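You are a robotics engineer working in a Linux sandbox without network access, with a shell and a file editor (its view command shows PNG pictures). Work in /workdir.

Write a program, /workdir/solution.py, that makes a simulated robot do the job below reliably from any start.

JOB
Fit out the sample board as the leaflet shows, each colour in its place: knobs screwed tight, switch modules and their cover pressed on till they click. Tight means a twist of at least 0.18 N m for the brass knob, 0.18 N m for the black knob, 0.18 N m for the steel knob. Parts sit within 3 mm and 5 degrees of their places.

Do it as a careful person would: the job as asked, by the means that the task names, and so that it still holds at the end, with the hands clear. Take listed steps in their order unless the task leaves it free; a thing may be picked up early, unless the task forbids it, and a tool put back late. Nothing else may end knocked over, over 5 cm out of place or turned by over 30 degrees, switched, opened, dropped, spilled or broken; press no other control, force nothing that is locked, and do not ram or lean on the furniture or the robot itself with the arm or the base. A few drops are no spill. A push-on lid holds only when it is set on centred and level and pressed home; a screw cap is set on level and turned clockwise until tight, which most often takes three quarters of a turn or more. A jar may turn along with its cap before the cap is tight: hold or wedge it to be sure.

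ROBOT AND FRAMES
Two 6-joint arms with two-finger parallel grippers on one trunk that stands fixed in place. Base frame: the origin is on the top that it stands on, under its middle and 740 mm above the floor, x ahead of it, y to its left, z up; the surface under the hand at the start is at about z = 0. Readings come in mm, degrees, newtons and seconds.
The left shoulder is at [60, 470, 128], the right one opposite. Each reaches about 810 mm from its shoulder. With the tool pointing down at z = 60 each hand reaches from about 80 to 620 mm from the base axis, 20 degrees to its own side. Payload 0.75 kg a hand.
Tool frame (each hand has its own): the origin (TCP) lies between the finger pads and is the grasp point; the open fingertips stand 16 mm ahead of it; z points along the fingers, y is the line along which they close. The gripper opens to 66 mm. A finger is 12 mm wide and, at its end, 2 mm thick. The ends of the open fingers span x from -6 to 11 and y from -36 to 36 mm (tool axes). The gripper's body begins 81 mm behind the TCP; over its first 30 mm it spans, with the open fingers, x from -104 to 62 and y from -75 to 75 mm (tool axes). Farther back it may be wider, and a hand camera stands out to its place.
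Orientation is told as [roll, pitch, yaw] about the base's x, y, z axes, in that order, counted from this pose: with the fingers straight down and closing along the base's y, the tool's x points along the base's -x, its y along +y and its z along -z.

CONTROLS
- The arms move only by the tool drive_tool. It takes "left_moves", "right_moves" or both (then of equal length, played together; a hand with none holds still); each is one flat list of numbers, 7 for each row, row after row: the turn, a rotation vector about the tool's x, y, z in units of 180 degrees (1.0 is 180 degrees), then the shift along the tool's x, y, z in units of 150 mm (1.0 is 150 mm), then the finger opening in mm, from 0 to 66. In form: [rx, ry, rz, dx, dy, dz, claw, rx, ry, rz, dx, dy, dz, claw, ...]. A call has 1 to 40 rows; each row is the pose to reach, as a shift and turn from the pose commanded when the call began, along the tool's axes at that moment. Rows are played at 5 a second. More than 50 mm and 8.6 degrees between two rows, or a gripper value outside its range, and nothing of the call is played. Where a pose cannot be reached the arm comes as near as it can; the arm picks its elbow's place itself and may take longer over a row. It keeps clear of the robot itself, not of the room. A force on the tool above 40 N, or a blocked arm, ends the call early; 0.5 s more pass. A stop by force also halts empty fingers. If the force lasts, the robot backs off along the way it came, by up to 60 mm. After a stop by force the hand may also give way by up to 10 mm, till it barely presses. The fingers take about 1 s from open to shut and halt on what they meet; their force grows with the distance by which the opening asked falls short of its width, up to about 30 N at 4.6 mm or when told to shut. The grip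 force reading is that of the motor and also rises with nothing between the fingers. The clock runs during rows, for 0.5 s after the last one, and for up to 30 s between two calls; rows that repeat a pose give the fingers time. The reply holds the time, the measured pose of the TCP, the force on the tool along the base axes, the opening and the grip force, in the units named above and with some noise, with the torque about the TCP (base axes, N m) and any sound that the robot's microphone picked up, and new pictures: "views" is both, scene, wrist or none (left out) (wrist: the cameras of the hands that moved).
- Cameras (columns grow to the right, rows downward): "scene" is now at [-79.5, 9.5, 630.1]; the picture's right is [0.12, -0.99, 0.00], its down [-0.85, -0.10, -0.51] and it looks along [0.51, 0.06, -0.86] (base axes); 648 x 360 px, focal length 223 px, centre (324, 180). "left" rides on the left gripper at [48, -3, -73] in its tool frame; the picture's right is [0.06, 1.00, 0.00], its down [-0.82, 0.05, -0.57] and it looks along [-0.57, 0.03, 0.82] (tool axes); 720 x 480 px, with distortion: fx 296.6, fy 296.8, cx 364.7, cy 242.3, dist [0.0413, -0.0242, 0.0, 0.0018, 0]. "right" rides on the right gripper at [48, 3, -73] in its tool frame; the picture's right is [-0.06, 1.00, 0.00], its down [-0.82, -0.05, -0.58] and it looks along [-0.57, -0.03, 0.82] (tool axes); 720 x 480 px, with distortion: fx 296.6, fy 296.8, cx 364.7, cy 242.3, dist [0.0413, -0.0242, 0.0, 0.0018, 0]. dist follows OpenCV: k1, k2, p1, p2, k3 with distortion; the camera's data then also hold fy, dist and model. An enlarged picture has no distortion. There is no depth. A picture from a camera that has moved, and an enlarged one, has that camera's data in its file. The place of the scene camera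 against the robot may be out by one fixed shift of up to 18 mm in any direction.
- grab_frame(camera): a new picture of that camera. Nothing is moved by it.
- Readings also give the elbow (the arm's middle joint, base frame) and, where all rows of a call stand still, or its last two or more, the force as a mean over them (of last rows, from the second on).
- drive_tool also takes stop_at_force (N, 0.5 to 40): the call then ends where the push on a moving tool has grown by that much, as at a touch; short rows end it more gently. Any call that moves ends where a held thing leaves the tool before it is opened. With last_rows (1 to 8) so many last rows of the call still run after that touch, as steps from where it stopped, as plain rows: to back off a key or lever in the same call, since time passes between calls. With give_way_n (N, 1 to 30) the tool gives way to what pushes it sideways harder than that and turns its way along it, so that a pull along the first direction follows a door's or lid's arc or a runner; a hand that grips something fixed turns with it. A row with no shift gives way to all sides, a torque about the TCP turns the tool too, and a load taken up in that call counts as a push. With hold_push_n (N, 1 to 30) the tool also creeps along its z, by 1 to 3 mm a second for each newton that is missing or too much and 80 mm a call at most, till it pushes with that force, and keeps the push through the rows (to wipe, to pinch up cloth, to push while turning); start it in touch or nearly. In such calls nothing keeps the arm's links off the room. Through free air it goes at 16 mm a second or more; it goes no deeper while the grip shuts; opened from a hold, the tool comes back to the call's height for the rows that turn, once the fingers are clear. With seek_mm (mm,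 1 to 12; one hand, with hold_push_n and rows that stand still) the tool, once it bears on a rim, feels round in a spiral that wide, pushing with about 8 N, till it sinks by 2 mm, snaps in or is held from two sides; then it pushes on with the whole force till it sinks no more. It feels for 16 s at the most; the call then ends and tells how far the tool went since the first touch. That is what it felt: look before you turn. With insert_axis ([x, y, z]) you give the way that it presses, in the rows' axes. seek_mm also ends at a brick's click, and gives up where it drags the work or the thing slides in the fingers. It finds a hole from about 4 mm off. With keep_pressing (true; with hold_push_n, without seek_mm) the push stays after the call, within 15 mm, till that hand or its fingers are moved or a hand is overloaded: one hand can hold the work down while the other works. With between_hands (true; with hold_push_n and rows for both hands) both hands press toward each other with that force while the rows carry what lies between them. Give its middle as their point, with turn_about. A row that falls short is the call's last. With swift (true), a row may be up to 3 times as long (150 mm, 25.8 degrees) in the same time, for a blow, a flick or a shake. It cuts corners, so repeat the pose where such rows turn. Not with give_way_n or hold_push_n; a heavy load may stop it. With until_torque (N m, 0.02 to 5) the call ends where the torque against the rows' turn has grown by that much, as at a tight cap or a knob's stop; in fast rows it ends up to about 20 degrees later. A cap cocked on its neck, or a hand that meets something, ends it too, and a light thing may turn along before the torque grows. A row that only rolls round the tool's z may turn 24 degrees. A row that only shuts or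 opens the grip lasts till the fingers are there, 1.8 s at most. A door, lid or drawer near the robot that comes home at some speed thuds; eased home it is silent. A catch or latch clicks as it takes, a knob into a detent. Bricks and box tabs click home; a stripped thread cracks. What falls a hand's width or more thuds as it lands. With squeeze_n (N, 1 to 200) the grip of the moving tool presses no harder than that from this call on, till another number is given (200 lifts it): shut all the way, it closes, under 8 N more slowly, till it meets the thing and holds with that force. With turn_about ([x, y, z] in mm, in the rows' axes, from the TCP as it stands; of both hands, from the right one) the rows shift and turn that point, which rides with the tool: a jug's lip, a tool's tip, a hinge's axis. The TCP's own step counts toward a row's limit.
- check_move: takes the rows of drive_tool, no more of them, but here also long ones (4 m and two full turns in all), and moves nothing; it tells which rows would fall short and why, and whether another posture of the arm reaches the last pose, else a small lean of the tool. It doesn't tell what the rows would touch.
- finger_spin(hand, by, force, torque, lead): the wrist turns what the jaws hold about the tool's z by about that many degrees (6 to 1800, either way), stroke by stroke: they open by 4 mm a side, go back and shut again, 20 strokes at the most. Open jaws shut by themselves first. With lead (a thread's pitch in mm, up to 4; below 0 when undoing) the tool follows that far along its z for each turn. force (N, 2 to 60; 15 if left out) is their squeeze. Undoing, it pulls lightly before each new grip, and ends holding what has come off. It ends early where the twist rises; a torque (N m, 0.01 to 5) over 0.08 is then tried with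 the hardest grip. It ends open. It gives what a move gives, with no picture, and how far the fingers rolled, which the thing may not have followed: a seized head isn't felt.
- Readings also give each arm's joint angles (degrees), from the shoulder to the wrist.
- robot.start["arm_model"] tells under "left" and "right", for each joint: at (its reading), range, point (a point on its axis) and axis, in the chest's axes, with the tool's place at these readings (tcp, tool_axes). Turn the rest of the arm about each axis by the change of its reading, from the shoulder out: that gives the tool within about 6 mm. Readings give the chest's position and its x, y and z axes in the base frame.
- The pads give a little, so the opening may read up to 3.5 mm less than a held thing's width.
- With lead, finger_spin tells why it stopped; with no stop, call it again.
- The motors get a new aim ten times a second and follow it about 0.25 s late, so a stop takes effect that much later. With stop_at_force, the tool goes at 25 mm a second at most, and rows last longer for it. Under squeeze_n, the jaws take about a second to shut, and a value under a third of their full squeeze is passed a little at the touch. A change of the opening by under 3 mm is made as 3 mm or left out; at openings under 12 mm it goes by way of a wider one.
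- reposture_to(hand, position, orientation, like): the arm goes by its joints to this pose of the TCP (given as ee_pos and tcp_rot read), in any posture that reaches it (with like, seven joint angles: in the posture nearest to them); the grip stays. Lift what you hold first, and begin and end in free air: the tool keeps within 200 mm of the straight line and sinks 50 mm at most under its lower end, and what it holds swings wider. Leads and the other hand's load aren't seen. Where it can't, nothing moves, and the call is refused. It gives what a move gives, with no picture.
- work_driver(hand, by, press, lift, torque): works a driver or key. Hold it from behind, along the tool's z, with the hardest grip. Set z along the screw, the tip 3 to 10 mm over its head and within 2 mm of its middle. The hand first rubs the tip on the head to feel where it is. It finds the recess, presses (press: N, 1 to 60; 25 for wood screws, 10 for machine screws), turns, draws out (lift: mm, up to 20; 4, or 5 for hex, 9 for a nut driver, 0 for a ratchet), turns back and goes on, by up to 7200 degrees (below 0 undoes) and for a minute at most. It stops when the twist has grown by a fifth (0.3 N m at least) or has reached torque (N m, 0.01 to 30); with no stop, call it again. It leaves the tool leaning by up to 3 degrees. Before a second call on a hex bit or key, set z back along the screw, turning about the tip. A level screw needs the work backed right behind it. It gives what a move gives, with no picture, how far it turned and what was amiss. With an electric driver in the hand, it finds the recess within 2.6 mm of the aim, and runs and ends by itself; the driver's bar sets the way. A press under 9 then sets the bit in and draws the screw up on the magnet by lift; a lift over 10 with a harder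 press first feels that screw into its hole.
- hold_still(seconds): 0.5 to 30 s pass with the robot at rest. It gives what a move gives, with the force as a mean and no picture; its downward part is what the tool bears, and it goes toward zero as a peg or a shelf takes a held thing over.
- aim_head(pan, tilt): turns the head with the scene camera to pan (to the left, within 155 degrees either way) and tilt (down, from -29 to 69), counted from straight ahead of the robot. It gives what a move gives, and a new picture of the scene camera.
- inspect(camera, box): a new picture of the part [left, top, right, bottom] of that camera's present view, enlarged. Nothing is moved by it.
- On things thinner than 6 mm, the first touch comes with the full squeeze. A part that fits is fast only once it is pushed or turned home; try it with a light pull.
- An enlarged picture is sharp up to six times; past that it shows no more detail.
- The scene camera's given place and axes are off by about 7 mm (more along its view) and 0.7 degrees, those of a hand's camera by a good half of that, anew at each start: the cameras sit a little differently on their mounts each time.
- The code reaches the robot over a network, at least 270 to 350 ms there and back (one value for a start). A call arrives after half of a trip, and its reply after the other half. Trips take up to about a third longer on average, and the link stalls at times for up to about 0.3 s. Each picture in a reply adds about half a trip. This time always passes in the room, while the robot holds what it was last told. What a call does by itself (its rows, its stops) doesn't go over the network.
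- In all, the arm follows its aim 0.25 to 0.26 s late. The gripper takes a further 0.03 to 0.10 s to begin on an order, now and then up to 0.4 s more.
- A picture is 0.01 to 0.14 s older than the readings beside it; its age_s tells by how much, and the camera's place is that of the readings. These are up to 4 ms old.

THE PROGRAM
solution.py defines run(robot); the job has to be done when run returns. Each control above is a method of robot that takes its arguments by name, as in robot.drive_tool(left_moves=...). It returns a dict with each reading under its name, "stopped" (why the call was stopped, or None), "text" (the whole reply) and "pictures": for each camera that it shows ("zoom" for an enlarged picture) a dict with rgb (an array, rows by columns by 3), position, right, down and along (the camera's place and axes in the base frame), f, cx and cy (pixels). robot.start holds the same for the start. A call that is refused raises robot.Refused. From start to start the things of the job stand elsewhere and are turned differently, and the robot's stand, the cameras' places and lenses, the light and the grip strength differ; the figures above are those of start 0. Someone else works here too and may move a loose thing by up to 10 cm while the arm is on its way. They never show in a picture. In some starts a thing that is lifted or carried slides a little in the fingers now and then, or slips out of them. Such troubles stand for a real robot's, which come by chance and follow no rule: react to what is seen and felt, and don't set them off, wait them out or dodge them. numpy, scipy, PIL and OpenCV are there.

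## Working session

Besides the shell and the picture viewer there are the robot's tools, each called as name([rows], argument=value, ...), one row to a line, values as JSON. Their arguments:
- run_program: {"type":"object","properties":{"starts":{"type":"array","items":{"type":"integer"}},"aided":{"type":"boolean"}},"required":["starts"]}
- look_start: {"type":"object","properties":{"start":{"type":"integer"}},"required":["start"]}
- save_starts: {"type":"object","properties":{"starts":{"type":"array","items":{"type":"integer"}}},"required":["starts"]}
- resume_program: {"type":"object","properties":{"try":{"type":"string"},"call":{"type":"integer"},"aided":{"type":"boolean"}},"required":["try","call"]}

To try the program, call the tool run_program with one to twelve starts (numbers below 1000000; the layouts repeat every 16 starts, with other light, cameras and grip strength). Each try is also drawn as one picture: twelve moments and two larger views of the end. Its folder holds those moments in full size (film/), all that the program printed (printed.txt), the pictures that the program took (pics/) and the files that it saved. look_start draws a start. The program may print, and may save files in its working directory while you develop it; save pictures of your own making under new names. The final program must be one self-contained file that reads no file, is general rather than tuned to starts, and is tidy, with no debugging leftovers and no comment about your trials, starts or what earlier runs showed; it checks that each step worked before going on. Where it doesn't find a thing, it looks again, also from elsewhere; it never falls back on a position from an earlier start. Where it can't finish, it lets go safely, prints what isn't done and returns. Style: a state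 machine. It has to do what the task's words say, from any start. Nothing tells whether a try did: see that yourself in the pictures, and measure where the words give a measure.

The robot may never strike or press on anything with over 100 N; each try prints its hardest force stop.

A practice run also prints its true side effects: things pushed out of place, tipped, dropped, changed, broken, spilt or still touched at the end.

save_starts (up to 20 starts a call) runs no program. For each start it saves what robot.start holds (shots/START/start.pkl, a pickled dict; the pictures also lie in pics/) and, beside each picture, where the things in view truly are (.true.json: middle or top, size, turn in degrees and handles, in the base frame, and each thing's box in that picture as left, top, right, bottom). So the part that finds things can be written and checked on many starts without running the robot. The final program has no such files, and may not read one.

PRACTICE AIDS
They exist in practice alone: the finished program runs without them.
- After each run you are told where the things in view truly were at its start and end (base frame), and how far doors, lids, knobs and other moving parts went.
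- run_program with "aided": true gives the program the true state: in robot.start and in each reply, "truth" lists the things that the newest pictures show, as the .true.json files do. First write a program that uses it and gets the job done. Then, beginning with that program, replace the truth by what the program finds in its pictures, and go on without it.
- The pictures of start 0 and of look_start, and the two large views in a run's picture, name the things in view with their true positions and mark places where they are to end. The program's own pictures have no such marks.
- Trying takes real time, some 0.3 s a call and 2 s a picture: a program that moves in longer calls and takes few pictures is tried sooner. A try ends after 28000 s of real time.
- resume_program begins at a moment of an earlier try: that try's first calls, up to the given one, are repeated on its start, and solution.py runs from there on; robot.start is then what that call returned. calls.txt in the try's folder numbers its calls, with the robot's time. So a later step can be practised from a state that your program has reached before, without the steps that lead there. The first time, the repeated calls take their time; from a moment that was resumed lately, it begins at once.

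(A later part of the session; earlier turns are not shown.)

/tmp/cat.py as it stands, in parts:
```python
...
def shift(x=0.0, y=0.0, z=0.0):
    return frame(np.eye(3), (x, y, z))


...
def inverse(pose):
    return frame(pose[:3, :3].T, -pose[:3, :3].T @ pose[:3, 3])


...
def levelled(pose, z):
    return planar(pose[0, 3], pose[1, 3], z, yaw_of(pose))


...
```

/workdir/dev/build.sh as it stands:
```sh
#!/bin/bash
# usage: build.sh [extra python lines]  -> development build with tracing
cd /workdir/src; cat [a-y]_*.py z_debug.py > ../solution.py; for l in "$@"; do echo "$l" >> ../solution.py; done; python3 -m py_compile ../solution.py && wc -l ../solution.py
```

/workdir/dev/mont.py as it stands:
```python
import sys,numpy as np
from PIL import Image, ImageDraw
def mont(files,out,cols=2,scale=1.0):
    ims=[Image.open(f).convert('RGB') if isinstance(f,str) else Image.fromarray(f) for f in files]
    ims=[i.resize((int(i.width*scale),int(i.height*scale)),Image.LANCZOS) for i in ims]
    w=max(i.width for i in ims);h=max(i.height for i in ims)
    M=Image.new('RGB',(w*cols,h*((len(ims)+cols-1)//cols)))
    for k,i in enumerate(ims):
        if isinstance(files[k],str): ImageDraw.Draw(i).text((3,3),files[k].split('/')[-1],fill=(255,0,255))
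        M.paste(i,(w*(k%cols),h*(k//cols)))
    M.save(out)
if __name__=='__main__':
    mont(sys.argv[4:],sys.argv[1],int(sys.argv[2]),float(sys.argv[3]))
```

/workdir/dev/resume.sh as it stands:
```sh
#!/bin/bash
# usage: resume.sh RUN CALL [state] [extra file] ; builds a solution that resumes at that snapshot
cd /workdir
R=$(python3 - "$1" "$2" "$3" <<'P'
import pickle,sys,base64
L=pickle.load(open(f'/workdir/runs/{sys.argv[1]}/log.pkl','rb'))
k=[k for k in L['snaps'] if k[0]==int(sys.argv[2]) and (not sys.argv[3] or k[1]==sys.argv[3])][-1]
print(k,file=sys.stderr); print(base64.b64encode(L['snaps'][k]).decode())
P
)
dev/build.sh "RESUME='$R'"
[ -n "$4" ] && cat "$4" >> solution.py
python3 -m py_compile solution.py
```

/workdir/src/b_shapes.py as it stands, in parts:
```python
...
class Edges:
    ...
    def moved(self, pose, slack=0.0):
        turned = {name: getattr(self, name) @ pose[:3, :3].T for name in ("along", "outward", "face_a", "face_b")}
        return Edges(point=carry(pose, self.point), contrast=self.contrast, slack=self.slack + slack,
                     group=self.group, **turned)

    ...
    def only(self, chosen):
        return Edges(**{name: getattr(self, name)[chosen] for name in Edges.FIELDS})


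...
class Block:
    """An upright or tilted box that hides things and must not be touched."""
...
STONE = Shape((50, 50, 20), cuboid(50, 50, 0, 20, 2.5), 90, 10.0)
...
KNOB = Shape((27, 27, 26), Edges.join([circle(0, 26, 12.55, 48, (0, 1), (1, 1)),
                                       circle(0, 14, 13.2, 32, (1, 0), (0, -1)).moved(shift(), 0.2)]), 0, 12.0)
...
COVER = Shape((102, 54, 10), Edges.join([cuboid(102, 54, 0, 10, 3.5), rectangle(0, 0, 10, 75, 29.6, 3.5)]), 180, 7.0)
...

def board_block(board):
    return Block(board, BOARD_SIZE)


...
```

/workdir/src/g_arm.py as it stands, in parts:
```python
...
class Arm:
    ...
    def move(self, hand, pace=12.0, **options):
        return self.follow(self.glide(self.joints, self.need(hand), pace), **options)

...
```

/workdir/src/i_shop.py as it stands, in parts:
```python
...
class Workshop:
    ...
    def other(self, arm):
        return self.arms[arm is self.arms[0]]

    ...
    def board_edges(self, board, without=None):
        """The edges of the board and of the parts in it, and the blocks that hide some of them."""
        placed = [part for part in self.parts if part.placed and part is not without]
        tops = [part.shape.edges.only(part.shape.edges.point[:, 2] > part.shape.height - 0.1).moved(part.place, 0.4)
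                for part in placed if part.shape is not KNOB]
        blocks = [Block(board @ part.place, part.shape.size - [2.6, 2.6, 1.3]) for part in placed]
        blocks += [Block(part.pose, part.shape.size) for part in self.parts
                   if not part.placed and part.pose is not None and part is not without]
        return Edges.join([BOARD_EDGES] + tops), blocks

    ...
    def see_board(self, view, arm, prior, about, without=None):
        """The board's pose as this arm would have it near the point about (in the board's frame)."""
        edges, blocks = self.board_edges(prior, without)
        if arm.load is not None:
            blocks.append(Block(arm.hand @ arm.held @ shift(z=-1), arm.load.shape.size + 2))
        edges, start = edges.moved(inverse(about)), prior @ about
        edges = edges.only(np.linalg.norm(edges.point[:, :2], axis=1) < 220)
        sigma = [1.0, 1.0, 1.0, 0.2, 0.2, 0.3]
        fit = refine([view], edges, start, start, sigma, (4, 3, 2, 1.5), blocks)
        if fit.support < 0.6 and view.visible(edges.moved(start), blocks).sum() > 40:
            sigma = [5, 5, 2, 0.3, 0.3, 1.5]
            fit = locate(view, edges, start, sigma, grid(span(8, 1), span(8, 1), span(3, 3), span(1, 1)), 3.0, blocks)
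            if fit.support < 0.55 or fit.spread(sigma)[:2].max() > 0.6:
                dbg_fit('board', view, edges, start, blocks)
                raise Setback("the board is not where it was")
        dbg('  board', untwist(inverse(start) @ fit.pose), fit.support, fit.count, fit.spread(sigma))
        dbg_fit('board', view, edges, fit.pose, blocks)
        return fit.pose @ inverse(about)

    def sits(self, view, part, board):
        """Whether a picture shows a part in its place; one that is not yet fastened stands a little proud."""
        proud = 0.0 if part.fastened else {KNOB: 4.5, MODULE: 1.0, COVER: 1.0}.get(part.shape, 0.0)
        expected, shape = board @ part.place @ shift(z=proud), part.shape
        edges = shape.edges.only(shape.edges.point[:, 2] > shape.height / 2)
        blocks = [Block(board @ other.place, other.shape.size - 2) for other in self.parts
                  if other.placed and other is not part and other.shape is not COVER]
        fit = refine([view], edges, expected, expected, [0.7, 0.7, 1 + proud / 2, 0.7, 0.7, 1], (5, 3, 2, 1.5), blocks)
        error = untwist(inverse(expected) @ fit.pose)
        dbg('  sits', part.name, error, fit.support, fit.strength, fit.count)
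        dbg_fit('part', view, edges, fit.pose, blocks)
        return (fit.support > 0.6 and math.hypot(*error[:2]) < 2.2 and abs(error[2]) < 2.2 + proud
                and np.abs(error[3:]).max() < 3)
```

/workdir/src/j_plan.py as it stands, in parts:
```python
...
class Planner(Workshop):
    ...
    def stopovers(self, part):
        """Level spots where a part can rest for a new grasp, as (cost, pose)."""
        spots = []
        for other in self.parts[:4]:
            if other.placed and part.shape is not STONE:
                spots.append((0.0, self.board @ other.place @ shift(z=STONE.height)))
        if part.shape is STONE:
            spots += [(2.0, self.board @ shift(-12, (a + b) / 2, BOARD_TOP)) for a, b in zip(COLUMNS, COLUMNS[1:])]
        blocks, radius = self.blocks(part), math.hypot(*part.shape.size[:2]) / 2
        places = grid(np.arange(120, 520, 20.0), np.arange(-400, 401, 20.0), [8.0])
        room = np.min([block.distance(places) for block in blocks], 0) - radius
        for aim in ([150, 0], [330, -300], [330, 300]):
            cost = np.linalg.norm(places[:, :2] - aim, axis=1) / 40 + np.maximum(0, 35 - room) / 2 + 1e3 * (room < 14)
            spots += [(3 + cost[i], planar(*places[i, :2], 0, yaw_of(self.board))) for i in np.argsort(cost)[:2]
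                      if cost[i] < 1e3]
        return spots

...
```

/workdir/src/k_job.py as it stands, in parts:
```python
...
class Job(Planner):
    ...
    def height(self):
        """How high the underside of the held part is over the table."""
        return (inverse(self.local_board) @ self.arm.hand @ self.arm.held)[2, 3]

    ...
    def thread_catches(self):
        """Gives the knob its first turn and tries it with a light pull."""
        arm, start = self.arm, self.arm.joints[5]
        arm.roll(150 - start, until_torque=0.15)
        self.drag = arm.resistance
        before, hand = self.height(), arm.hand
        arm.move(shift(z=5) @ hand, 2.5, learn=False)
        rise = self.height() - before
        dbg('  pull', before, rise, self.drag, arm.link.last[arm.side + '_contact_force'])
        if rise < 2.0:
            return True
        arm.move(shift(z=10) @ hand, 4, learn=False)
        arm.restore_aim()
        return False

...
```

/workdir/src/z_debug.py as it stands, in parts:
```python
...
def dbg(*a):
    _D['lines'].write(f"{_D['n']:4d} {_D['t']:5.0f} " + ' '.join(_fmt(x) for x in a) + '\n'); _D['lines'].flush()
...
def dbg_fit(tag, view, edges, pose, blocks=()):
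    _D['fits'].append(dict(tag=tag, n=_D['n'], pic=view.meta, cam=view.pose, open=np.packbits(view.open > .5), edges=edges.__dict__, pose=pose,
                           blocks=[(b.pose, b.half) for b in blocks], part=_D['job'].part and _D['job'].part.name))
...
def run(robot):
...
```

```bash
cd /workdir; ls runs | tail -8; grep -v settle runs/018_start1/trace.txt | cut -c1-190 | sed -n 1,150p
```

```text
012_start0
012_start1
013_start1
014_start1
015_start1
016_start1
017_start1
018_start1
 318     0 STATE choose green door
 318     0   travel right short -26.57 1 0 0
 320   582 CHOOSE brass knob left 0.20 0 (0 0) 43.00 False
 320   582 STATE approach brass knob
 320   582   travel left short -17.96 1 0 0
 323   588   see brass knob [0.10 -0.11 1.17 0.03 0.10 -0.04] 1.00 0.89 59
 326   591   see brass knob [-0.27 0.23 0.23 -0.00 0.02 -0.00] 0.98 0.81 59
 326   591 STATE take brass knob
 329   598   grip 25.50 28.00
 332   601   held [1.61 0.02 3.23 -0.01 -0.36 0.00] change [-0.15 0.02 -0.44 -0.01 0.13 0.00] 0.93 0.75 56
 332   601 STATE bring brass knob
 332   601   travel left short -4.00 3 50 45
 335   609   held [1.69 0.04 3.07 -0.03 -0.38 -0.00] change [0.07 0.02 -0.16 -0.02 -0.02 0.00] 0.93 0.71 56
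 335   609   board [0.48 0.34 0.38 -0.19 -0.21 -0.14] 0.94 275 [0.07 0.10 0.15 0.11 0.12 0.05]
 335   609 STATE insert brass knob
 338   613   held [1.79 0.03 3.01 -0.05 -0.49 -0.00] change [0.11 -0.01 -0.06 -0.02 -0.12 0.00] 0.93 0.70 56
 338   613   board [-0.06 0.03 -0.13 0.02 -0.11 0.04] 0.91 230 [0.06 0.10 0.13 0.10 0.11 0.06]
 341   619   lower 44.08 miss [0.03 -0.34 -0.00 0.15 -0.04 0.04] [-1.7, 0.5, 5.0]
 342   621   circle 0.00 height 43.99 miss [0.03 -0.23 -0.00 0.06 -0.04 0.05] [3.6, -4.6, 1.0]
 344   628   pull 43.72 0.20 0.09 [-0.7, -0.3, -13.6]
 348   635 STATE check brass knob
 350   636   board [-4.40 2.05 0.41 -0.01 0.34 0.92] 0.89 406 [0.20 0.10 0.20 0.08 0.10 0.07]
 350   636   sits brass knob [0.07 -0.05 0.15 0.31 -0.22 -0.00] 0.87 0.66 52
 350   636 STATE screw brass knob
 359   667   stroke 149.31 0.08 [-1.54 0.33 -1.19] [0.4, -1.9, -0.2]
 369   694   stroke 149.27 0.07 [-2.33 0.53 -3.24] [-2.5, 3.3, 3.7]
 375   713   stroke 149.12 0.07 [-0.55 -0.18 -1.52] [0.0, -1.1, 0.3]
 382   733   stroke 149.79 0.08 [-0.93 0.06 -0.71] [0.9, -2.7, 0.6]
 388   754   stroke 149.05 0.04 [-1.13 -0.15 -0.26] [-4.8, 2.3, -1.3]
 394   774   stroke 149.12 0.03 [-0.64 0.03 -0.44] [2.4, -3.8, 0.0]
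 401   793    >> drive_tool stopped in row 22 (left hand): the torque grew by the amount asked; the commanded pose is now the measured one stopped in row 22 (left hand): the torque grew by t
 401   793   stroke 15.18 -0.16 [-1.87 0.47 0.25] [-0.5, 0.6, 0.0]
 406   801 STATE tighten brass knob
 409   805   board [-1.71 0.55 -0.10 -0.07 -0.19 0.33] 0.95 276 [0.10 0.10 0.17 0.11 0.12 0.06]
 424   829   twists [0.16 0.16 0.14 0.16 0.16 0.19 0.23 0.27 0.24] 0.04 [-0.01 -0.35 -1.88]
 428   836 STATE check brass knob
 430   837   board [-0.15 -0.19 -0.42 0.02 0.06 -0.04] 0.88 341 [0.09 0.10 0.19 0.10 0.10 0.04]
 430   837   sits brass knob [0.05 -0.31 0.09 0.14 0.18 0.00] 0.87 0.59 52
 430   837 STATE choose brass knob
 431   837 CHOOSE black knob left 0.16 0 (0 0) 43.00 False
 431   837 STATE approach black knob
 431   837   travel left short -17.96 3 0 20
 434   842   see black knob [0.47 -0.39 0.69 -0.07 -0.09 -0.04] 0.82 0.72 49
 437   846   see black knob [0.02 0.16 -0.33 -0.03 -0.04 0.00] 0.80 0.69 48
 437   846 STATE take black knob
 441   854   grip 25.50 28.10
 444   857   held [0.35 0.03 1.10 -0.04 0.14 0.00] change [-0.24 0.03 -0.26 -0.04 0.22 0.00] 0.93 0.75 56
 444   857 STATE bring black knob
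 444   857   travel left short -4.00 3 0 20
 447   863   held [0.24 0.01 1.13 -0.09 0.15 0.00] change [-0.10 -0.02 0.03 -0.05 0.01 -0.00] 0.97 0.82 58
 447   863   board [-4.37 2.77 0.21 0.01 -0.08 1.27] 0.91 350 [0.06 0.11 0.07 0.05 0.10 0.03]
 447   863 STATE insert black knob
 450   867   held [0.30 -0.01 1.04 -0.14 0.29 0.00] change [0.05 -0.02 -0.09 -0.05 0.13 0.00] 0.95 0.78 57
 450   867   board [0.02 0.21 -0.37 -0.00 0.07 -0.11] 0.90 309 [0.05 0.10 0.07 0.04 0.09 0.03]
 452   872   lower 43.82 miss [-0.14 -0.11 -0.00 0.04 -0.10 0.21] [-4.0, 4.0, 5.4]
 453   873   circle 0.00 height 43.92 miss [-0.13 -0.09 -0.00 -0.05 -0.01 0.11] [-3.1, 3.6, 9.0]
 455   881   pull 43.30 0.15 0.09 [-1.7, 1.8, -14.7]
 459   888 STATE check black knob
 461   889   board [-1.89 1.80 0.31 0.14 0.29 0.58] 0.90 527 [0.11 0.10 0.09 0.06 0.07 0.04]
 461   889   sits black knob [-0.63 -0.04 -0.33 -0.05 -0.51 0.00] 0.62 0.53 37
 461   889 STATE screw black knob
 474   925   stroke 149.07 0.08 [1.71 -0.64 0.15] [-1.9, 0.7, 0.0]
 482   949   stroke 149.09 0.10 [-0.01 -0.17 -1.17] [-1.4, 1.9, 0.7]
 492   974   stroke 149.42 0.06 [-0.09 -0.23 -0.52] [-3.8, 2.3, 0.6]
 500   995   stroke 149.00 0.05 [-0.90 0.34 -4.10] [2.5, -1.9, 5.3]
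 510  1020   stroke 149.56 0.05 [-0.38 -0.02 -0.71] [-2.4, 1.9, -0.1]
 518  1041   stroke 149.22 0.08 [-0.10 -0.24 -0.47] [-2.1, 0.4, -1.4]
 526  1061    >> drive_tool stopped in row 21 (left hand): the torque grew by the amount asked; the commanded pose is now the measured one stopped in row 21 (left hand): the torque grew by t
 526  1061   stroke 10.91 -0.11 [-0.40 -0.45 0.09] [-0.9, 1.4, 0.4]
 531  1069 STATE tighten black knob
 534  1073   board [-0.55 0.27 0.02 -0.16 -0.26 0.23] 0.92 402 [0.05 0.10 0.07 0.04 0.09 0.03]
 551  1101   twists [0.11 0.10 0.17 0.17 0.17 0.21 0.22 0.26 0.20 0.29] 0.07 [-0.15 -0.23 -0.42]
 555  1108 STATE check black knob
 557  1109   board [-0.31 -0.55 -0.17 0.14 -0.07 0.05] 0.92 501 [0.05 0.09 0.09 0.04 0.09 0.02]
 557  1109   sits black knob [0.12 -0.08 -0.33 -0.02 0.28 0.00] 0.71 0.60 42
 557  1109 STATE choose black knob
 558  1109 CHOOSE steel knob left 27.51 0 (0 0) 43.00 [297.50 -13.41 41.00 0.00 0.00 -0.87]
 558  1109 STATE approach steel knob
 558  1109   travel left short -17.96 1 0 0
 561  1115   see steel knob [0.13 -0.20 1.95 0.07 0.04 -0.07] 1.00 0.84 60
 564  1118   see steel knob [0.12 0.24 0.14 0.08 0.10 0.00] 0.98 0.81 59
 564  1118 STATE take steel knob
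 568  1127   grip 25.50 28.30
 571  1130   held [0.60 0.03 -0.23 -0.05 -0.29 -0.00] change [-0.26 0.03 -0.19 -0.05 -0.03 -0.00] 0.97 0.74 58
 571  1130 STATE set_down steel knob
 571  1130   travel left short -9.00 3 0 20
 574  1137   held [0.41 0.02 0.13 -0.06 -0.30 -0.00] change [-0.20 -0.01 0.36 -0.01 -0.01 -0.00] 0.98 0.84 59
 574  1137   board [-4.18 2.18 -0.52 0.05 0.68 1.82] 0.73 243 [0.06 0.14 0.10 0.08 0.09 0.04]
 576  1142   set down [-1.61 0.52 0.46 0.57 0.58 -0.03]
 580  1149 STATE choose steel knob
 580  1149   travel left short -18.26 1 0 0
 582  1155 CHOOSE steel knob right 5.30 0 (0 0) 43.00 False
 582  1155 STATE approach steel knob
 582  1155   travel right short -17.96 1 0 0
 585  1163   see steel knob [0.51 -0.64 0.10 0.02 -0.00 0.00] 0.95 0.80 56
 588  1166   see steel knob [-0.14 0.03 0.03 0.02 -0.06 0.00] 0.95 0.83 57
 588  1166 STATE take steel knob
 594  1178   grip 25.50 28.40
 597  1181   held [0.15 0.03 -0.10 0.01 0.10 -0.00] change [0.02 0.03 0.36 0.01 0.13 -0.00] 0.98 0.91 59
 597  1181 STATE bring steel knob
 597  1181   travel right short -3.90 1 0 0
 600  1188   held [0.12 -0.02 -0.21 -0.02 0.41 0.00] change [-0.04 -0.05 -0.10 -0.03 0.31 0.00] 0.97 0.86 58
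 600  1188   board [-3.97 4.87 0.30 0.18 0.02 2.02] 0.88 404 [0.09 0.07 0.10 0.05 0.07 0.04]
 600  1188 STATE insert steel knob
 603  1192   held [0.04 -0.08 -0.14 -0.10 0.52 0.00] change [-0.08 -0.05 0.07 -0.07 0.11 0.00] 0.95 0.84 57
 603  1192   board [0.22 -0.05 -0.14 0.05 0.03 0.02] 0.95 450 [0.08 0.05 0.07 0.05 0.06 0.03]
 608  1201   lower 45.49 miss [-0.54 -0.77 -0.00 0.01 0.02 0.12] [-0.1, 1.2, 8.9]
 609  1203   circle 0.00 height 45.49 miss [-0.54 -0.77 -0.00 0.01 0.02 0.12] [-1.7, -0.7, 6.4]
 611  1211   pull 44.72 0.35 0.08 [-1.6, -0.8, -15.6]
 615  1217 STATE check steel knob
 617  1219   board [-1.20 -1.23 0.08 -0.11 0.10 -0.46] 0.96 441 [0.09 0.08 0.11 0.08 0.08 0.05]
 617  1219   sits steel knob [0.51 0.41 1.46 0.05 0.09 -0.00] 0.69 0.46 41
 617  1219 STATE screw steel knob
 627  1250   stroke 149.15 0.09 [-0.26 -0.89 -1.08] [-2.2, -3.4, 2.3]
 635  1272   stroke 149.37 0.08 [-0.33 -0.46 0.17] [3.8, 4.6, -0.3]
 641  1291   stroke 149.30 0.03 [-0.23 1.21 -0.12] [-2.1, -2.0, -0.4]
 649  1312   stroke 149.95 0.03 [-0.24 -0.59 -1.68] [-0.4, -2.6, -0.1]
 659  1338   stroke 149.16 0.06 [-1.37 -2.34 -1.89] [-0.2, 1.5, -0.1]
 666  1359   stroke 149.17 0.03 [-0.83 1.22 -1.32] [-0.3, 0.0, 4.8]
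 675  1378    >> drive_tool stopped in row 21 (right hand): the torque grew by the amount asked; the commanded pose is now the measured one stopped in row 21 (right hand): the torque grew by
 675  1378   stroke 1.55 -0.23 [-2.62 -2.73 -1.15] [0.4, 1.1, 0.9]
 680  1386 STATE tighten steel knob
 683  1391   board [-1.15 -0.83 -0.21 0.06 -0.09 -0.20] 0.94 478 [0.09 0.05 0.10 0.06 0.07 0.04]
 695  1410   twists [0.19 0.21 0.23 0.26 0.21] 0.04 [-0.59 0.45 -0.51]
 699  1417 STATE check steel knob
 701  1418   board [-0.18 -0.08 0.11 0.01 0.10 -0.04] 0.94 558 [0.08 0.06 0.10 0.06 0.07 0.04]
 701  1418   sits steel knob [0.26 -0.06 0.56 -0.25 -0.40 -0.00] 0.90 0.60 53
 701  1418 STATE choose steel knob
 702  1418 CHOOSE far switch module right 0.93 180 (0 0) 44.00 False
 702  1418 STATE approach far switch module
 702  1418   travel right short -12.43 1 0 0
 705  1426   see far switch module [0.00 -0.26 1.54 0.07 0.16 -0.06] 1.00 0.82 118
 708  1430   see far switch module [-0.52 0.11 -0.70 -0.01 0.08 -0.07] 1.00 0.87 118
 708  1430 STATE take far switch module
 711  1437   grip 26.90 28.30
 714  1440   held [-1.08 0.13 -0.85 0.00 -0.50 -0.00] change [0.44 0.13 -0.56 0.00 -0.60 -0.00] 1.00 0.89 128
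 714  1440 STATE bring far switch module
 714  1440   travel right short -4.00 3 0 20
 717  1446   held [-1.38 0.02 -0.79 0.01 0.13 -0.04] change [-0.30 -0.11 0.06 0.01 0.63 -0.04] 0.88 0.79 104
 717  1446   board [-3.98 3.58 0.21 0.23 0.08 1.42] 1.00 148 [0.11 0.07 0.18 0.12 0.25 0.10]
 717  1446 STATE insert far switch module
 720  1450   held [-1.44 0.04 -0.77 0.02 0.24 -0.14] change [-0.06 0.02 0.01 0.01 0.11 -0.10] 0.85 0.74 109
 720  1450   board [-0.22 -0.10 -0.04 -0.03 0.11 -0.12] 0.96 136 [0.10 0.05 0.13 0.08 0.17 0.08]
 727  1463   lower 30.28 miss [-0.19 -0.04 0.00 -0.03 -0.17 -0.17] [0.5, -1.4, 0.3]
 728  1465   lower 22.30 miss [-0.17 0.04 -0.00 -0.23 0.14 -0.16] [-1.3, -0.4, -0.5]
 729  1467   lower 19.26 miss [0.14 0.04 0.00 -0.02 -0.06 -0.15] [-1.5, -0.6, 7.9]
 730  1469   circle 0 height 19.16 miss [0.22 0.05 -0.00 0.18 0.15 0.05] [-2.5, -0.7, 10.7]
 734  1475 STATE check far switch module
 736  1477   board [-0.01 0.01 -0.06 -0.16 -0.02 0.03] 0.87 280 [0.06 0.05 0.14 0.07 0.13 0.06]
 736  1477   sits far switch module [-0.04 0.18 1.67 -0.20 -0.36 -0.01] 1.00 0.85 118
```

View /workdir/start0/pics/000_scene.png

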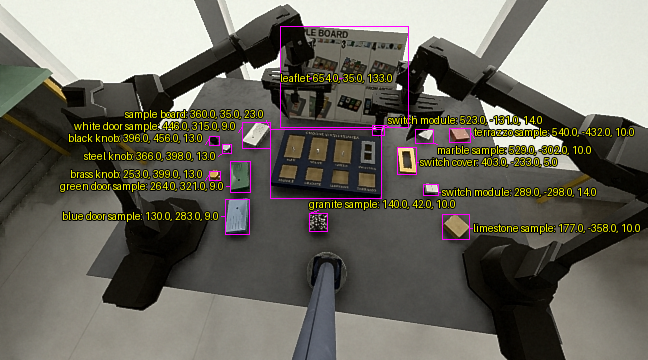

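```bash
cd /workdir; grep -v settle runs/018_start1/trace.txt | cut -c1-190 | sed -n 151,260p; ls runs/018_start1; cat dev/load.py
```

```text
 736  1477 STATE press far switch module
 742  1488   press 6 [-0.58 -0.37 1.25 0.02 0.22 0.04] [3.3, 2.8, 3.9]
 743  1490   press 10 [-0.47 -0.17 0.95 0.02 0.22 0.04] [-3.6, -4.0, 11.9]
 744  1491    >> drive_tool None heard: snap
 744  1491   press 14 [-1.16 -0.09 -0.19 -0.59 0.51 0.13] [-6.1, -5.5, 16.7]
 747  1496 STATE check far switch module
 750  1499   board [-0.01 0.00 -0.11 0.02 -0.04 0.03] 0.87 292 [0.07 0.05 0.15 0.08 0.13 0.06]
 750  1499   sits far switch module [-0.25 -0.02 1.48 -0.13 -0.47 -0.01] 1.00 0.84 118
 750  1499 STATE choose far switch module
 751  1499 CHOOSE near switch module right 5.84 180 (0 0) 44.00 False
 751  1499 STATE approach near switch module
 751  1499   travel right short -8.63 1 0 0
 754  1507   see near switch module [0.66 -0.87 1.18 0.04 0.00 0.34] 0.86 0.72 102
 757  1511   see near switch module [-0.13 -0.03 -0.23 0.06 -0.04 0.08] 0.88 0.80 104
 757  1511 STATE take near switch module
 763  1522   grip 26.90 27.60
 766  1525   held [1.95 0.07 -1.92 -0.01 -0.69 -0.10] change [0.78 0.07 -0.94 -0.01 -0.31 -0.10] 0.84 0.78 107
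 766  1525 STATE bring near switch module
 766  1525   travel right short -2.00 3 0 20
 769  1534   held [2.00 -0.12 -2.00 0.05 -0.73 -0.29] change [0.04 -0.19 -0.08 0.06 -0.04 -0.19] 0.73 0.60 94
 769  1534   board [-3.89 2.61 0.23 0.08 -0.11 1.43] 0.97 154 [0.07 0.05 0.15 0.10 0.11 0.06]
 769  1534 STATE insert near switch module
 772  1538   held [1.85 -0.06 -1.73 0.04 -0.73 -0.30] change [-0.14 0.06 0.27 -0.01 0.00 -0.01] 0.74 0.62 95
 772  1538   board [-0.13 -0.15 0.19 0.14 0.11 -0.02] 0.96 130 [0.08 0.06 0.12 0.11 0.09 0.06]
 775  1544   lower 32.96 miss [1.66 0.20 -0.01 0.16 -0.29 -0.03] [-0.2, -0.6, 5.6]
 776  1546   lower 32.86 miss [1.57 0.40 -0.01 0.16 -0.39 0.07] [-0.8, -0.7, 11.4]
 777  1548   circle 0.00 height 32.88 miss [1.37 0.29 -0.01 -0.04 -0.29 0.27] [0.0, -1.3, 6.5]
 778  1553   circle 1.20 height 27.31 miss [-0.14 0.19 0.01 -0.45 0.41 0.27] [5.0, 4.8, -2.2]
 779  1556   lower 24.97 miss [0.07 0.10 0.00 -0.14 0.11 0.28] [1.4, 0.4, -0.1]
 780  1558   lower 19.97 miss [-0.43 -0.20 0.00 -0.14 0.11 0.09] [1.0, -0.4, 0.8]
 781  1560   circle 0 height 19.14 miss [-0.54 -0.08 0.00 0.16 0.11 -0.11] [3.2, 4.4, 1.1]
 785  1566 STATE check near switch module
 787  1567   board [-0.32 0.01 -0.46 -0.18 -0.05 -0.09] 0.85 248 [0.09 0.06 0.17 0.09 0.11 0.05]
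 787  1567   sits near switch module [-0.45 -0.28 1.71 -0.01 -0.19 -0.01] 1.00 0.84 118
 787  1567 STATE press near switch module
 792  1577   press 6 [0.15 0.12 1.25 0.09 -0.04 -0.12] [-2.1, -3.1, 8.0]
 793  1579   press 10 [0.15 0.21 1.16 -0.01 0.06 -0.13] [-1.4, -2.7, 12.4]
 794  1581   press 14 [-0.26 -0.27 1.25 0.19 -0.03 -0.02] [3.6, 3.1, 11.8]
 795  1582    >> drive_tool None heard: snap
 795  1582   press 18 [-0.05 -0.09 0.08 -0.21 0.16 -0.03] [-1.8, -3.6, 20.1]
 798  1587 STATE check near switch module
 801  1590   board [0.03 0.03 0.08 -0.05 0.01 0.01] 0.86 297 [0.09 0.06 0.17 0.09 0.11 0.05]
 801  1590   sits near switch module [-0.13 -0.04 1.12 -0.06 -0.17 -0.11] 1.00 0.87 118
 801  1590 STATE choose near switch module
 802  1590 CHOOSE switch cover right 1.31 0 (0 0) 66.00 False
 802  1590 STATE approach switch cover
 802  1590   travel right short -22.47 1 0 0
 805  1598   see switch cover [-0.20 -0.17 -0.23 -0.04 0.25 -0.12] 0.99 0.97 153
 808  1602   see switch cover [0.04 0.36 0.24 0.06 -0.10 -0.00] 0.98 0.94 151
 808  1602 STATE take switch cover
 811  1608   grip 53.20 27.40
 814  1612   held [0.71 -0.12 -0.51 0.08 -0.46 -0.17] change [-0.16 -0.12 -0.27 0.08 -0.26 -0.17] 0.96 0.81 148
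 814  1612 STATE bring switch cover
 814  1612   travel right short -2.00 3 0 20
 817  1619   held [0.63 -0.00 -0.31 0.20 -0.37 -0.18] change [-0.08 0.11 0.21 0.12 0.10 -0.01] 0.90 0.81 138
 817  1619 SETBACK bring the board is not where it was
 817  1619 STATE recover switch cover
 819  1623 STATE set_down switch cover
 819  1623   travel right short -9.00 1 0 0
 822  1627   held [0.63 0.02 -0.37 0.24 -0.35 -0.13] change [0.00 0.02 -0.06 0.04 0.02 0.05] 0.93 0.82 143
 822  1627   board [-4.19 -0.11 0.48 0.33 0.16 1.55] 0.92 207 [0.13 0.17 0.41 0.12 0.15 0.08]
 824  1632   set down [0.26 -0.23 -0.44 -0.13 0.03 -0.03]
 828  1638 STATE choose switch cover
 829  1638 CHOOSE switch cover right 0.01 0 (0 0) 66.00 False
 829  1638 STATE approach switch cover
 829  1638   travel right short -22.47 1 0 0
 832  1641   see switch cover [0.00 -1.16 -4.24 0.44 -0.26 0.02] 0.77 0.76 119
 835  1645   see switch cover [0.15 0.17 -0.22 0.55 -0.21 -0.04] 0.69 0.68 106
 835  1645 STATE take switch cover
 840  1655   grip 53.50 26.80
 843  1658   held [-0.89 0.22 -0.53 0.37 -0.12 -0.20] change [2.05 0.22 1.19 0.37 -0.22 -0.20] 0.57 0.51 85
 843  1658 STATE bring switch cover
 843  1658   travel right short -1.84 1 0 0
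 846  1663   held [-1.14 0.54 -1.25 0.58 -0.91 -0.19] change [-0.26 0.31 -0.72 0.21 -0.79 0.02] 0.56 0.52 81
 846  1663 SETBACK bring the board is not where it was
 846  1663 STATE recover switch cover
 848  1667 STATE set_down switch cover
 848  1667   travel right short -9.00 1 0 0
 851  1671   held [-1.17 0.51 -1.16 0.84 -0.88 -0.15] change [-0.03 -0.02 0.10 0.26 0.03 0.03] 0.54 0.49 78
 851  1671   board [-4.03 -0.13 0.35 0.34 0.18 1.49] 0.93 212 [0.13 0.17 0.40 0.12 0.15 0.08]
 853  1676   set down [-1.53 -0.39 -0.10 -0.23 0.28 -0.12]
 857  1682 STATE choose switch cover
 858  1682 CHOOSE switch cover right 0.01 0 (0 0) 66.00 False
 858  1682 STATE approach switch cover
 858  1682   travel right short -22.47 1 0 0
 861  1686   see switch cover [14.01 -2.10 -4.27 0.32 -0.18 -0.70] 0.61 0.57 101
 864  1689   see switch cover [-0.02 -0.09 1.05 0.33 0.05 0.20] 0.55 0.48 85
 867  1693   see switch cover [-0.09 0.57 -0.75 0.41 -0.07 -0.14] 0.53 0.50 81
 867  1693 SETBACK approach the switch cover is not where it was
 867  1693 STATE recover switch cover
 871  1700   travel right short -41.24 1 0 0
 879  1705 survey board [357.00 32.88 0.46 0.02 0.03 0.38] 0.78
 879  1705    switch cover False
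 879  1705 STATE choose switch cover
 879  1705 SETBACK choose the switch cover is not to be seen
 879  1705 STATE recover switch cover
 886  1705 survey board [356.97 32.86 0.48 0.03 0.03 0.38] 0.78
 886  1705    switch cover False
 886  1705 STATE choose switch cover
 886  1705 SETBACK choose the switch cover is not to be seen
 886  1705 STATE recover switch cover
 893  1705 survey board [356.97 32.87 0.48 0.03 0.03 0.38] 0.78
 893  1705    switch cover False
 893  1705 STATE choose switch cover
 893  1705 STATE finish switch cover
calls.txt
film
film.png
log.pkl
pics
printed.txt
solution.py
trace.txt
import glob,pickle,sys,time
_src=''.join(open(f).read() for f in sorted(glob.glob('/workdir/src/[a-y]_*.py')))
open('/tmp/cat.py','w').write(_src)
exec(compile(_src,'/tmp/cat.py','exec'))
from mont import mont
np.set_printoptions(precision=2,suppress=True,linewidth=170)
def log(run): return pickle.load(open(f'/workdir/runs/{run}/log.pkl','rb'))
def pics(run): return [(r,c,p) for r in log(run) for c,p in r.get('pictures',{}).items()]
def truth(L):
    T={}
    for t in L[0]['truth']:
        n=t['name']
        T[n+'2' if n in T else n]=t
    return T
def draw(view,edges,pose,im=None,col=(0,255,0),blocks=(),k=1):
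    if im is None: im=cv2.resize(view.rgb,None,fx=k,fy=k,interpolation=cv2.INTER_CUBIC)
    e=edges.moved(pose); e=e.only(view.visible(e,blocks))
    for u in view.pixels(e.point): cv2.circle(im,tuple(int(v) for v in ((u+.5)*k-.5)*16),14,col,-1,cv2.LINE_AA,4)
    return im
```

```bash
cd /workdir; python3 dev/show.py 018_start1 817 801 350 461
```

```text
(no output)
```

View /tmp/show.png

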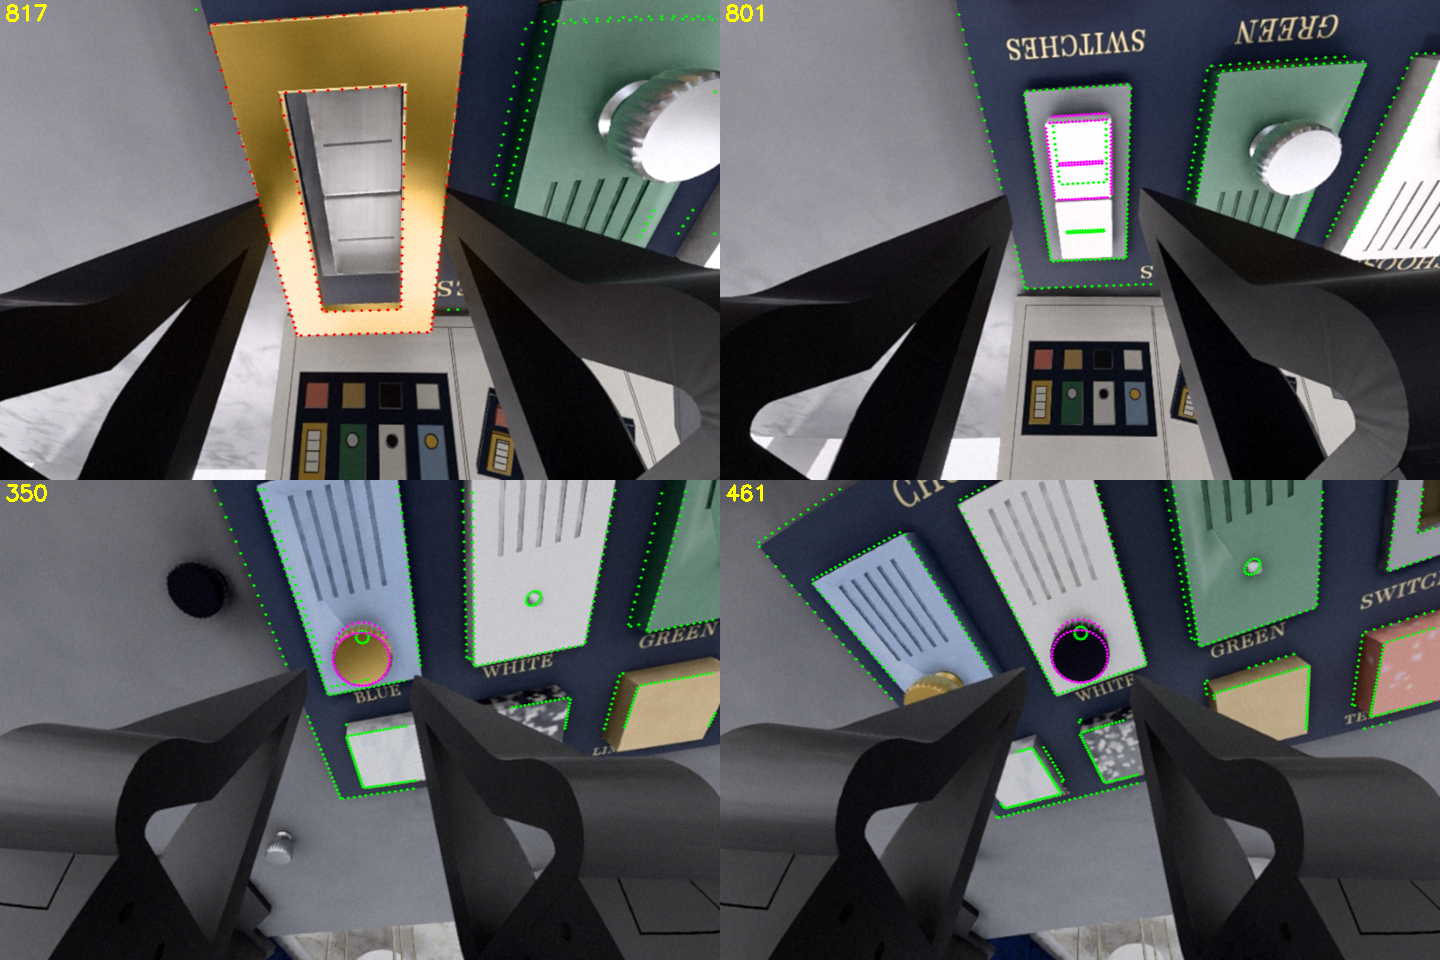

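```bash
cd /workdir; python3 - <<'P'
import re
def sub(f,a,b,n=1):
    s=open('src/'+f).read(); assert s.count(a)>=1,(f,a); open('src/'+f,'w').write(s.replace(a,b,n))
sub('b_shapes.py','''def board_block(board):''','''def solid_blocks(shape, pose, grow):
    """The blocks that a part fills; the cover is a frame round its window."""
    base = pose @ shift(z=-grow / 2)
    if shape is not COVER:
        return [Block(base, shape.size + grow)]
    bars = [(0, 20.9, 102, 12.2), (44.25, 0, 13.5, 54)]
    return [Block(base @ shift(side * x, side * y), np.add((length, width, shape.height), grow))
            for x, y, length, width in bars for side in (-1, 1)]


def board_block(board):''')
sub('i_shop.py','''        tops = [part.shape.edges.only(part.shape.edges.point[:, 2] > part.shape.height - 0.1).moved(part.place, 0.4)
                for part in placed if part.shape is not KNOB]
        blocks = [Block(board @ part.place, part.shape.size - [2.6, 2.6, 1.3]) for part in placed]
''','''        tops = [part.shape.edges.only(part.shape.edges.point[:, 2] > part.shape.height - 0.5).moved(part.place, 0.4)
                for part in placed if part.shape is not KNOB]
        blocks = [block for part in placed for block in solid_blocks(part.shape, board @ part.place, -3.2)]
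''')
sub('i_shop.py','''            blocks.append(Block(arm.hand @ arm.held @ shift(z=-1), arm.load.shape.size + 2))
''','''            blocks += solid_blocks(arm.load.shape, arm.hand @ arm.held, 2.0)
''')
sub('i_shop.py','''        dbg_fit('board', view, edges, fit.pose, blocks)
        return fit.pose @ inverse(about)
''','''        dbg_fit('board', view, edges, fit.pose, blocks)
        self.board = levelled(fit.pose @ inverse(about), 0)
        return fit.pose @ inverse(about)
''')
sub('i_shop.py','''        return (fit.support > 0.6 and math.hypot''','''        return (fit.support > (0.45 if shape is KNOB else 0.6) and math.hypot''')
sub('j_plan.py','''            if other.placed and part.shape is not STONE:''','''            if other.placed and part.shape not in (STONE, COVER):''')
sub('k_job.py','''        arm.move(shift(z=5) @ hand, 2.5, learn=False)
        rise = self.height() - before
        dbg('  pull', before, rise, self.drag, arm.link.last[arm.side + '_contact_force'])
        if rise < 2.0:
            return True
''','''        for lift in (2.0, 3.5, 5.0):
            pull = -arm.move(shift(z=lift) @ hand, 2.5, learn=False)[arm.side + "_contact_force"][2]
            rise = self.height() - before
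            dbg('  pull', lift, before, rise, self.drag, arm.link.last[arm.side + '_contact_force'])
            if rise < 0.3 * lift and (pull > 5 or lift > 3):
                return True
''')
P
dev/resume.sh 018_start1 801 choose; tail -3 runs/018_start1/calls.txt; head -3 runs/018_start1/calls.txt
```

```text
1941 ../solution.py
891 1719.7 s inspect
892 1720.2 s inspect
893 1720.7 s inspect
1 2.1 s reposture_to
2 4.3 s reposture_to
3 5.7 s aim_head(801, 'choose')
```

```bash
cd /workdir; cat > /tmp/ex.py <<'P'
def EXPERIMENT(job):
    job.board = levelled(job.local_board, 0)
    job.run()
P
dev/resume.sh 018_start1 801 choose /tmp/ex.py
```

```text
1941 ../solution.py(801, 'choose')
```

resume_program(try="018_start1", call=801, aided=true)

```text
start 1: the program ran to its end; ended at 1693 s after 54 calls; force stops 0; side effects: none; picture: runs/019_start1/film.png
truly, at the start (base frame, mm): marble sample middle [397.0, -199.0, 10.0], turned -50.0 degrees; granite sample middle [148.0, -32.0, 10.0], turned 162.0 degrees; limestone sample middle [209.0, -205.0, 10.0], turned -153.0 degrees; terrazzo sample middle [425.0, -354.0, 10.0], turned -59.0 degrees; blue door sample middle [345.0, 407.0, 9.0], turned 38.0 degrees; white door sample middle [103.0, 68.0, 9.0], turned 3.0 degrees; green door sample middle [307.0, 291.0, 9.0], turned -109.0 degrees; brass knob middle [562.0, 418.0, 13.0], turned -32.0 degrees; black knob middle [412.0, 247.0, 13.0], turned 76.0 degrees; steel knob middle [166.0, 295.0, 13.0], turned -97.0 degrees; switch module middle [473.0, -219.0, 14.0], turned 143.0 degrees; switch module middle [321.0, -235.0, 14.0], turned -145.0 degrees; switch cover middle [261.0, -350.0, 5.0], turned 169.0 degrees; sample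 board middle [360.0, 35.0, 23.0], turned -90.0 degrees; leaflet middle [604.0, 56.0, 133.0], turned -92.0 degrees
truly, at the end (base frame, mm): marble sample middle [284.0, 161.0, 31.0], turned -89.0 degrees; granite sample middle [286.0, 76.0, 31.0], turned -178.0 degrees; limestone sample middle [288.0, -10.0, 31.0], turned -179.0 degrees; terrazzo sample middle [290.0, -95.0, 31.0], turned -88.0 degrees; blue door sample middle [390.0, 163.0, 30.0], turned -89.0 degrees; white door sample middle [392.0, 78.0, 30.0], turned -88.0 degrees; green door sample middle [394.0, -7.0, 30.0], turned -89.0 degrees; brass knob middle [370.0, 163.0, 52.0], turned -39.0 degrees; black knob middle [372.0, 78.0, 52.0], turned 70.0 degrees; steel knob middle [374.0, -7.0, 52.0], turned 15.0 degrees; switch module middle [377.0, -92.0, 32.0], turned -89.0 degrees; switch module middle [414.0, -92.0, 32.0], turned -89.0 degrees; switch cover middle [396.0, -92.0, 32.0], turned 91.0 degrees
The sample board is fitted out.
```

```bash
cd /workdir; cut -c1-170 runs/019_start1/trace.txt | sed -n 8,70p
```

```text
 809  1604    settle 0 [-0.75 -0.59 -0.03 -0.16 0.23 -0.02] [0.02 -0.03 0.03 0.02 -0.27 -0.02]
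 810  1606    settle 0 [-0.94 -0.25 0.66 -0.14 0.24 -0.00] [-0.06 0.09 0.08 -0.00 -0.45 -0.06]
 811  1608   grip 53.20 27.80
 814  1612   held [0.96 -0.13 -0.33 0.04 -0.34 -0.18] change [0.12 -0.13 -0.19 0.04 -0.15 -0.18] 0.97 0.81 149
 814  1612 STATE bring switch cover
 814  1612   travel right short -2.00 3 0 20
 817  1619   held [0.87 -0.04 -0.09 0.14 -0.27 -0.19] change [-0.09 0.09 0.24 0.10 0.07 -0.01] 0.86 0.81 133
 817  1619   board [0.19 0.22 0.44 -0.11 -0.03 0.06] 1.00 258 [0.17 0.12 0.20 0.08 0.12 0.11]
 817  1619 STATE insert switch cover
 820  1623   held [0.89 -0.05 -0.08 0.25 -0.27 -0.16] change [0.02 -0.01 0.00 0.11 0.00 0.03] 0.86 0.82 133
 820  1623   board [-0.16 0.13 -0.07 0.04 0.05 -0.03] 0.99 210 [0.11 0.09 0.11 0.08 0.11 0.08]
 820  1623    settle 0 [-1.04 1.89 1.96 0.17 0.16 0.15] [-0.13 -0.02 0.42 -0.24 -0.39 0.09]
 821  1625    settle 1 [-1.20 -0.12 -2.62 -0.13 0.06 0.05] [-0.11 -0.08 -0.38 0.05 0.32 -0.08]
 822  1626    settle 2 [0.91 -0.71 3.87 -0.04 -0.05 -0.26] [0.11 0.21 0.40 0.06 -0.61 -0.16]
 823  1628    settle 3 [0.04 -1.47 -0.68 -0.44 0.36 -0.06] [0.10 -0.27 0.34 0.03 -0.63 0.04]
 824  1630    settle 4 [1.12 -0.65 1.18 -0.13 -0.04 -0.05] [0.09 -0.04 0.31 0.13 -0.33 0.00]
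 825  1631    settle 5 [0.17 -0.25 1.46 0.07 -0.14 -0.15] [0.01 0.22 -0.09 0.06 0.02 -0.16]
 826  1634   lower 38.22 miss [0.43 1.33 -0.01 0.37 -0.24 -0.04] [1.4, 0.6, 7.4]
 827  1636   lower 38.21 miss [0.53 1.34 -0.01 0.47 -0.34 -0.14] [-1.3, -1.7, 12.3]
 828  1638   circle 0.00 height 38.22 miss [0.52 1.33 -0.01 0.37 -0.24 -0.24] [-1.0, -1.8, 5.4]
 829  1643   circle 1.20 height 38.54 miss [-0.18 0.44 -0.00 0.27 -0.14 0.06] [2.7, 2.6, 4.6]
 830  1649   circle 2.00 height 35.48 miss [-0.50 -0.06 0.00 -0.23 0.36 0.05] [2.4, 2.7, 1.7]
 831  1651   lower 30.92 miss [0.02 0.37 -0.00 0.27 -0.23 0.07] [1.4, -0.1, 5.1]
 832  1653   lower 29.20 miss [0.02 -0.12 -0.00 0.38 -0.33 0.08] [0.0, 1.3, 3.8]
 833  1655   circle 0 height 27.73 miss [0.01 -0.52 0.00 0.07 -0.03 0.07] [-1.9, -1.7, 5.7]
 837  1661 STATE check switch cover
 839  1662   board [0.00 -0.05 -0.21 0.02 0.02 -0.03] 0.79 369 [0.11 0.08 0.15 0.08 0.11 0.07]
 839  1662   sits switch cover [0.11 -0.20 0.02 0.57 -0.57 -0.08] 0.84 0.80 120
 839  1662 STATE press switch cover
 841  1667    settle 0 [-0.73 0.39 2.02 0.40 -0.18 0.24] [-0.03 0.49 -0.45 -0.14 0.38 0.25]
 842  1668    settle 1 [0.53 -0.50 1.06 -0.21 -0.10 -0.07] [-0.01 -0.01 0.23 0.22 -0.31 -0.14]
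 844  1673   press 6 [0.49 -0.26 0.81 0.09 -0.09 -0.15] [-2.1, -2.7, 7.9]
 845  1674   press 10 [0.49 -0.07 0.73 -0.11 0.11 -0.15] [-2.4, -4.5, 12.6]
 846  1676   press 14 [0.38 -0.07 0.83 -0.01 0.11 -0.15] [2.2, 1.4, 11.3]
 847  1678   press 18 [-0.12 -0.55 1.01 0.20 -0.09 -0.14] [1.1, 0.4, 14.2]
 848  1679    >> drive_tool None heard: snap
 848  1679   press 22 [0.18 -0.36 0.04 -0.11 0.21 -0.15] [-2.2, -4.2, 22.6]
 851  1684 STATE check switch cover
 854  1687   board [0.23 0.11 -0.30 0.06 0.04 0.00] 0.78 345 [0.11 0.08 0.16 0.09 0.11 0.10]
 854  1687   sits switch cover [-0.09 -0.27 0.66 0.57 0.39 -0.06] 0.96 0.92 139
 854  1687 STATE choose switch cover
 854  1687 STATE finish None
 854  1687   travel right short -25.78 1 0 0
```

View /workdir/runs/019_start1/film.png

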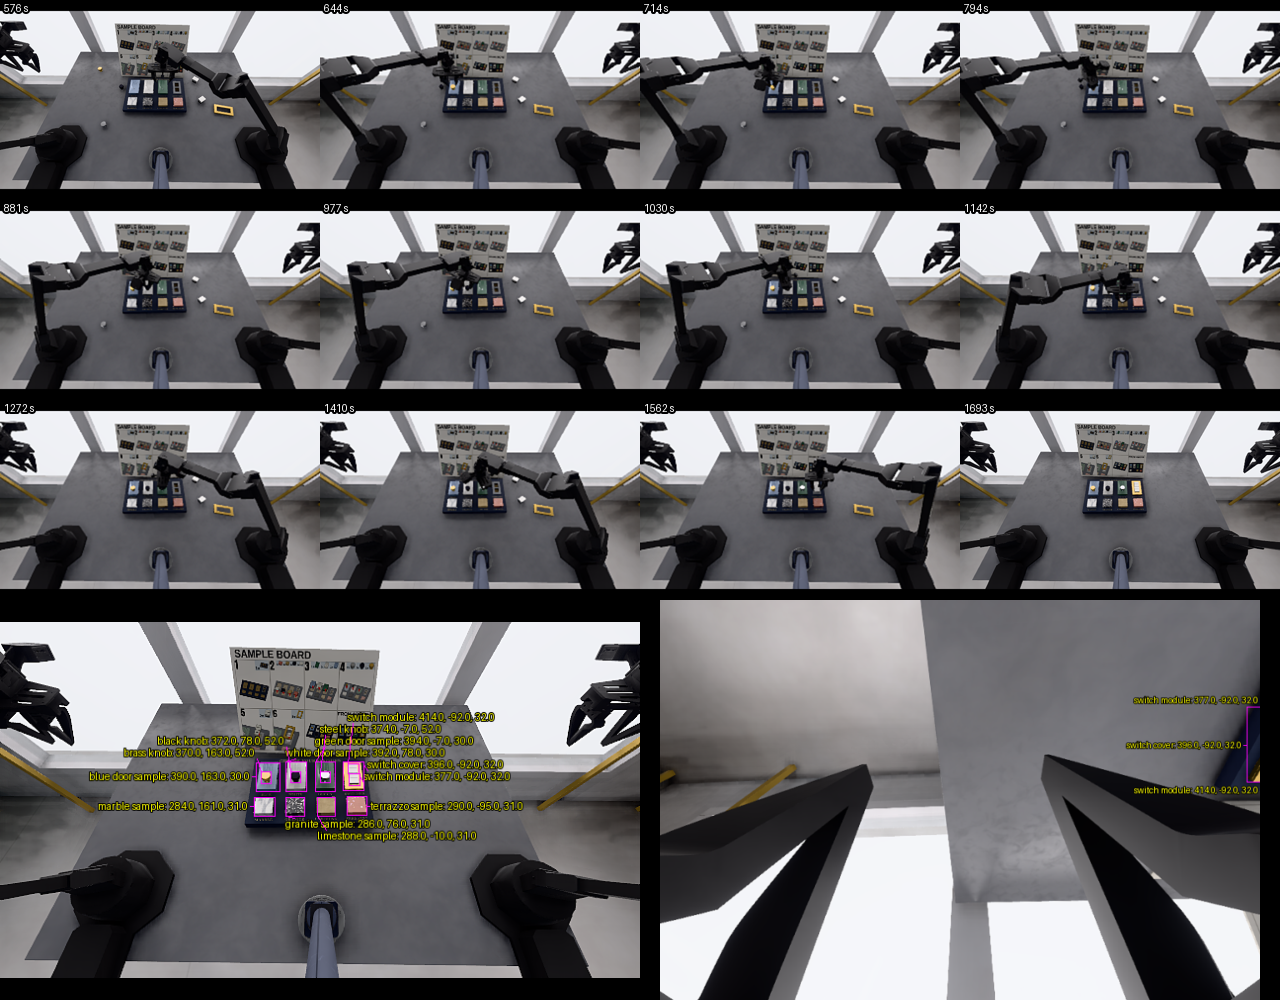

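```bash
cd /workdir; dev/build.sh; cat > dev/sum.py <<'P'
"""sum.py RUNPREFIX : one line of summary and the setbacks for each start"""
import sys,glob,re
for d in sorted(glob.glob(f'/workdir/runs/{sys.argv[1]}*'),key=lambda d:int(d.split('start')[-1])):
    try: T=open(d+'/trace.txt').read().split('\n')
    except OSError: print(d,'no trace'); continue
    P=open(d+'/printed.txt').read().strip().split('\n')
    print('==',d.split('/')[-1],T[-2][:11],P[-1][:150])
    k=0
    for l in T:
        if 'SETBACK' in l or 'Traceback' in l or 'Error' in l:
            k+=1
            if k<=int(sys.argv[2] if len(sys.argv)>2 else 6): print('   ',l[:150])
    if k>6: print('    ...',k)
P
```

```text
1940 ../solution.py
```

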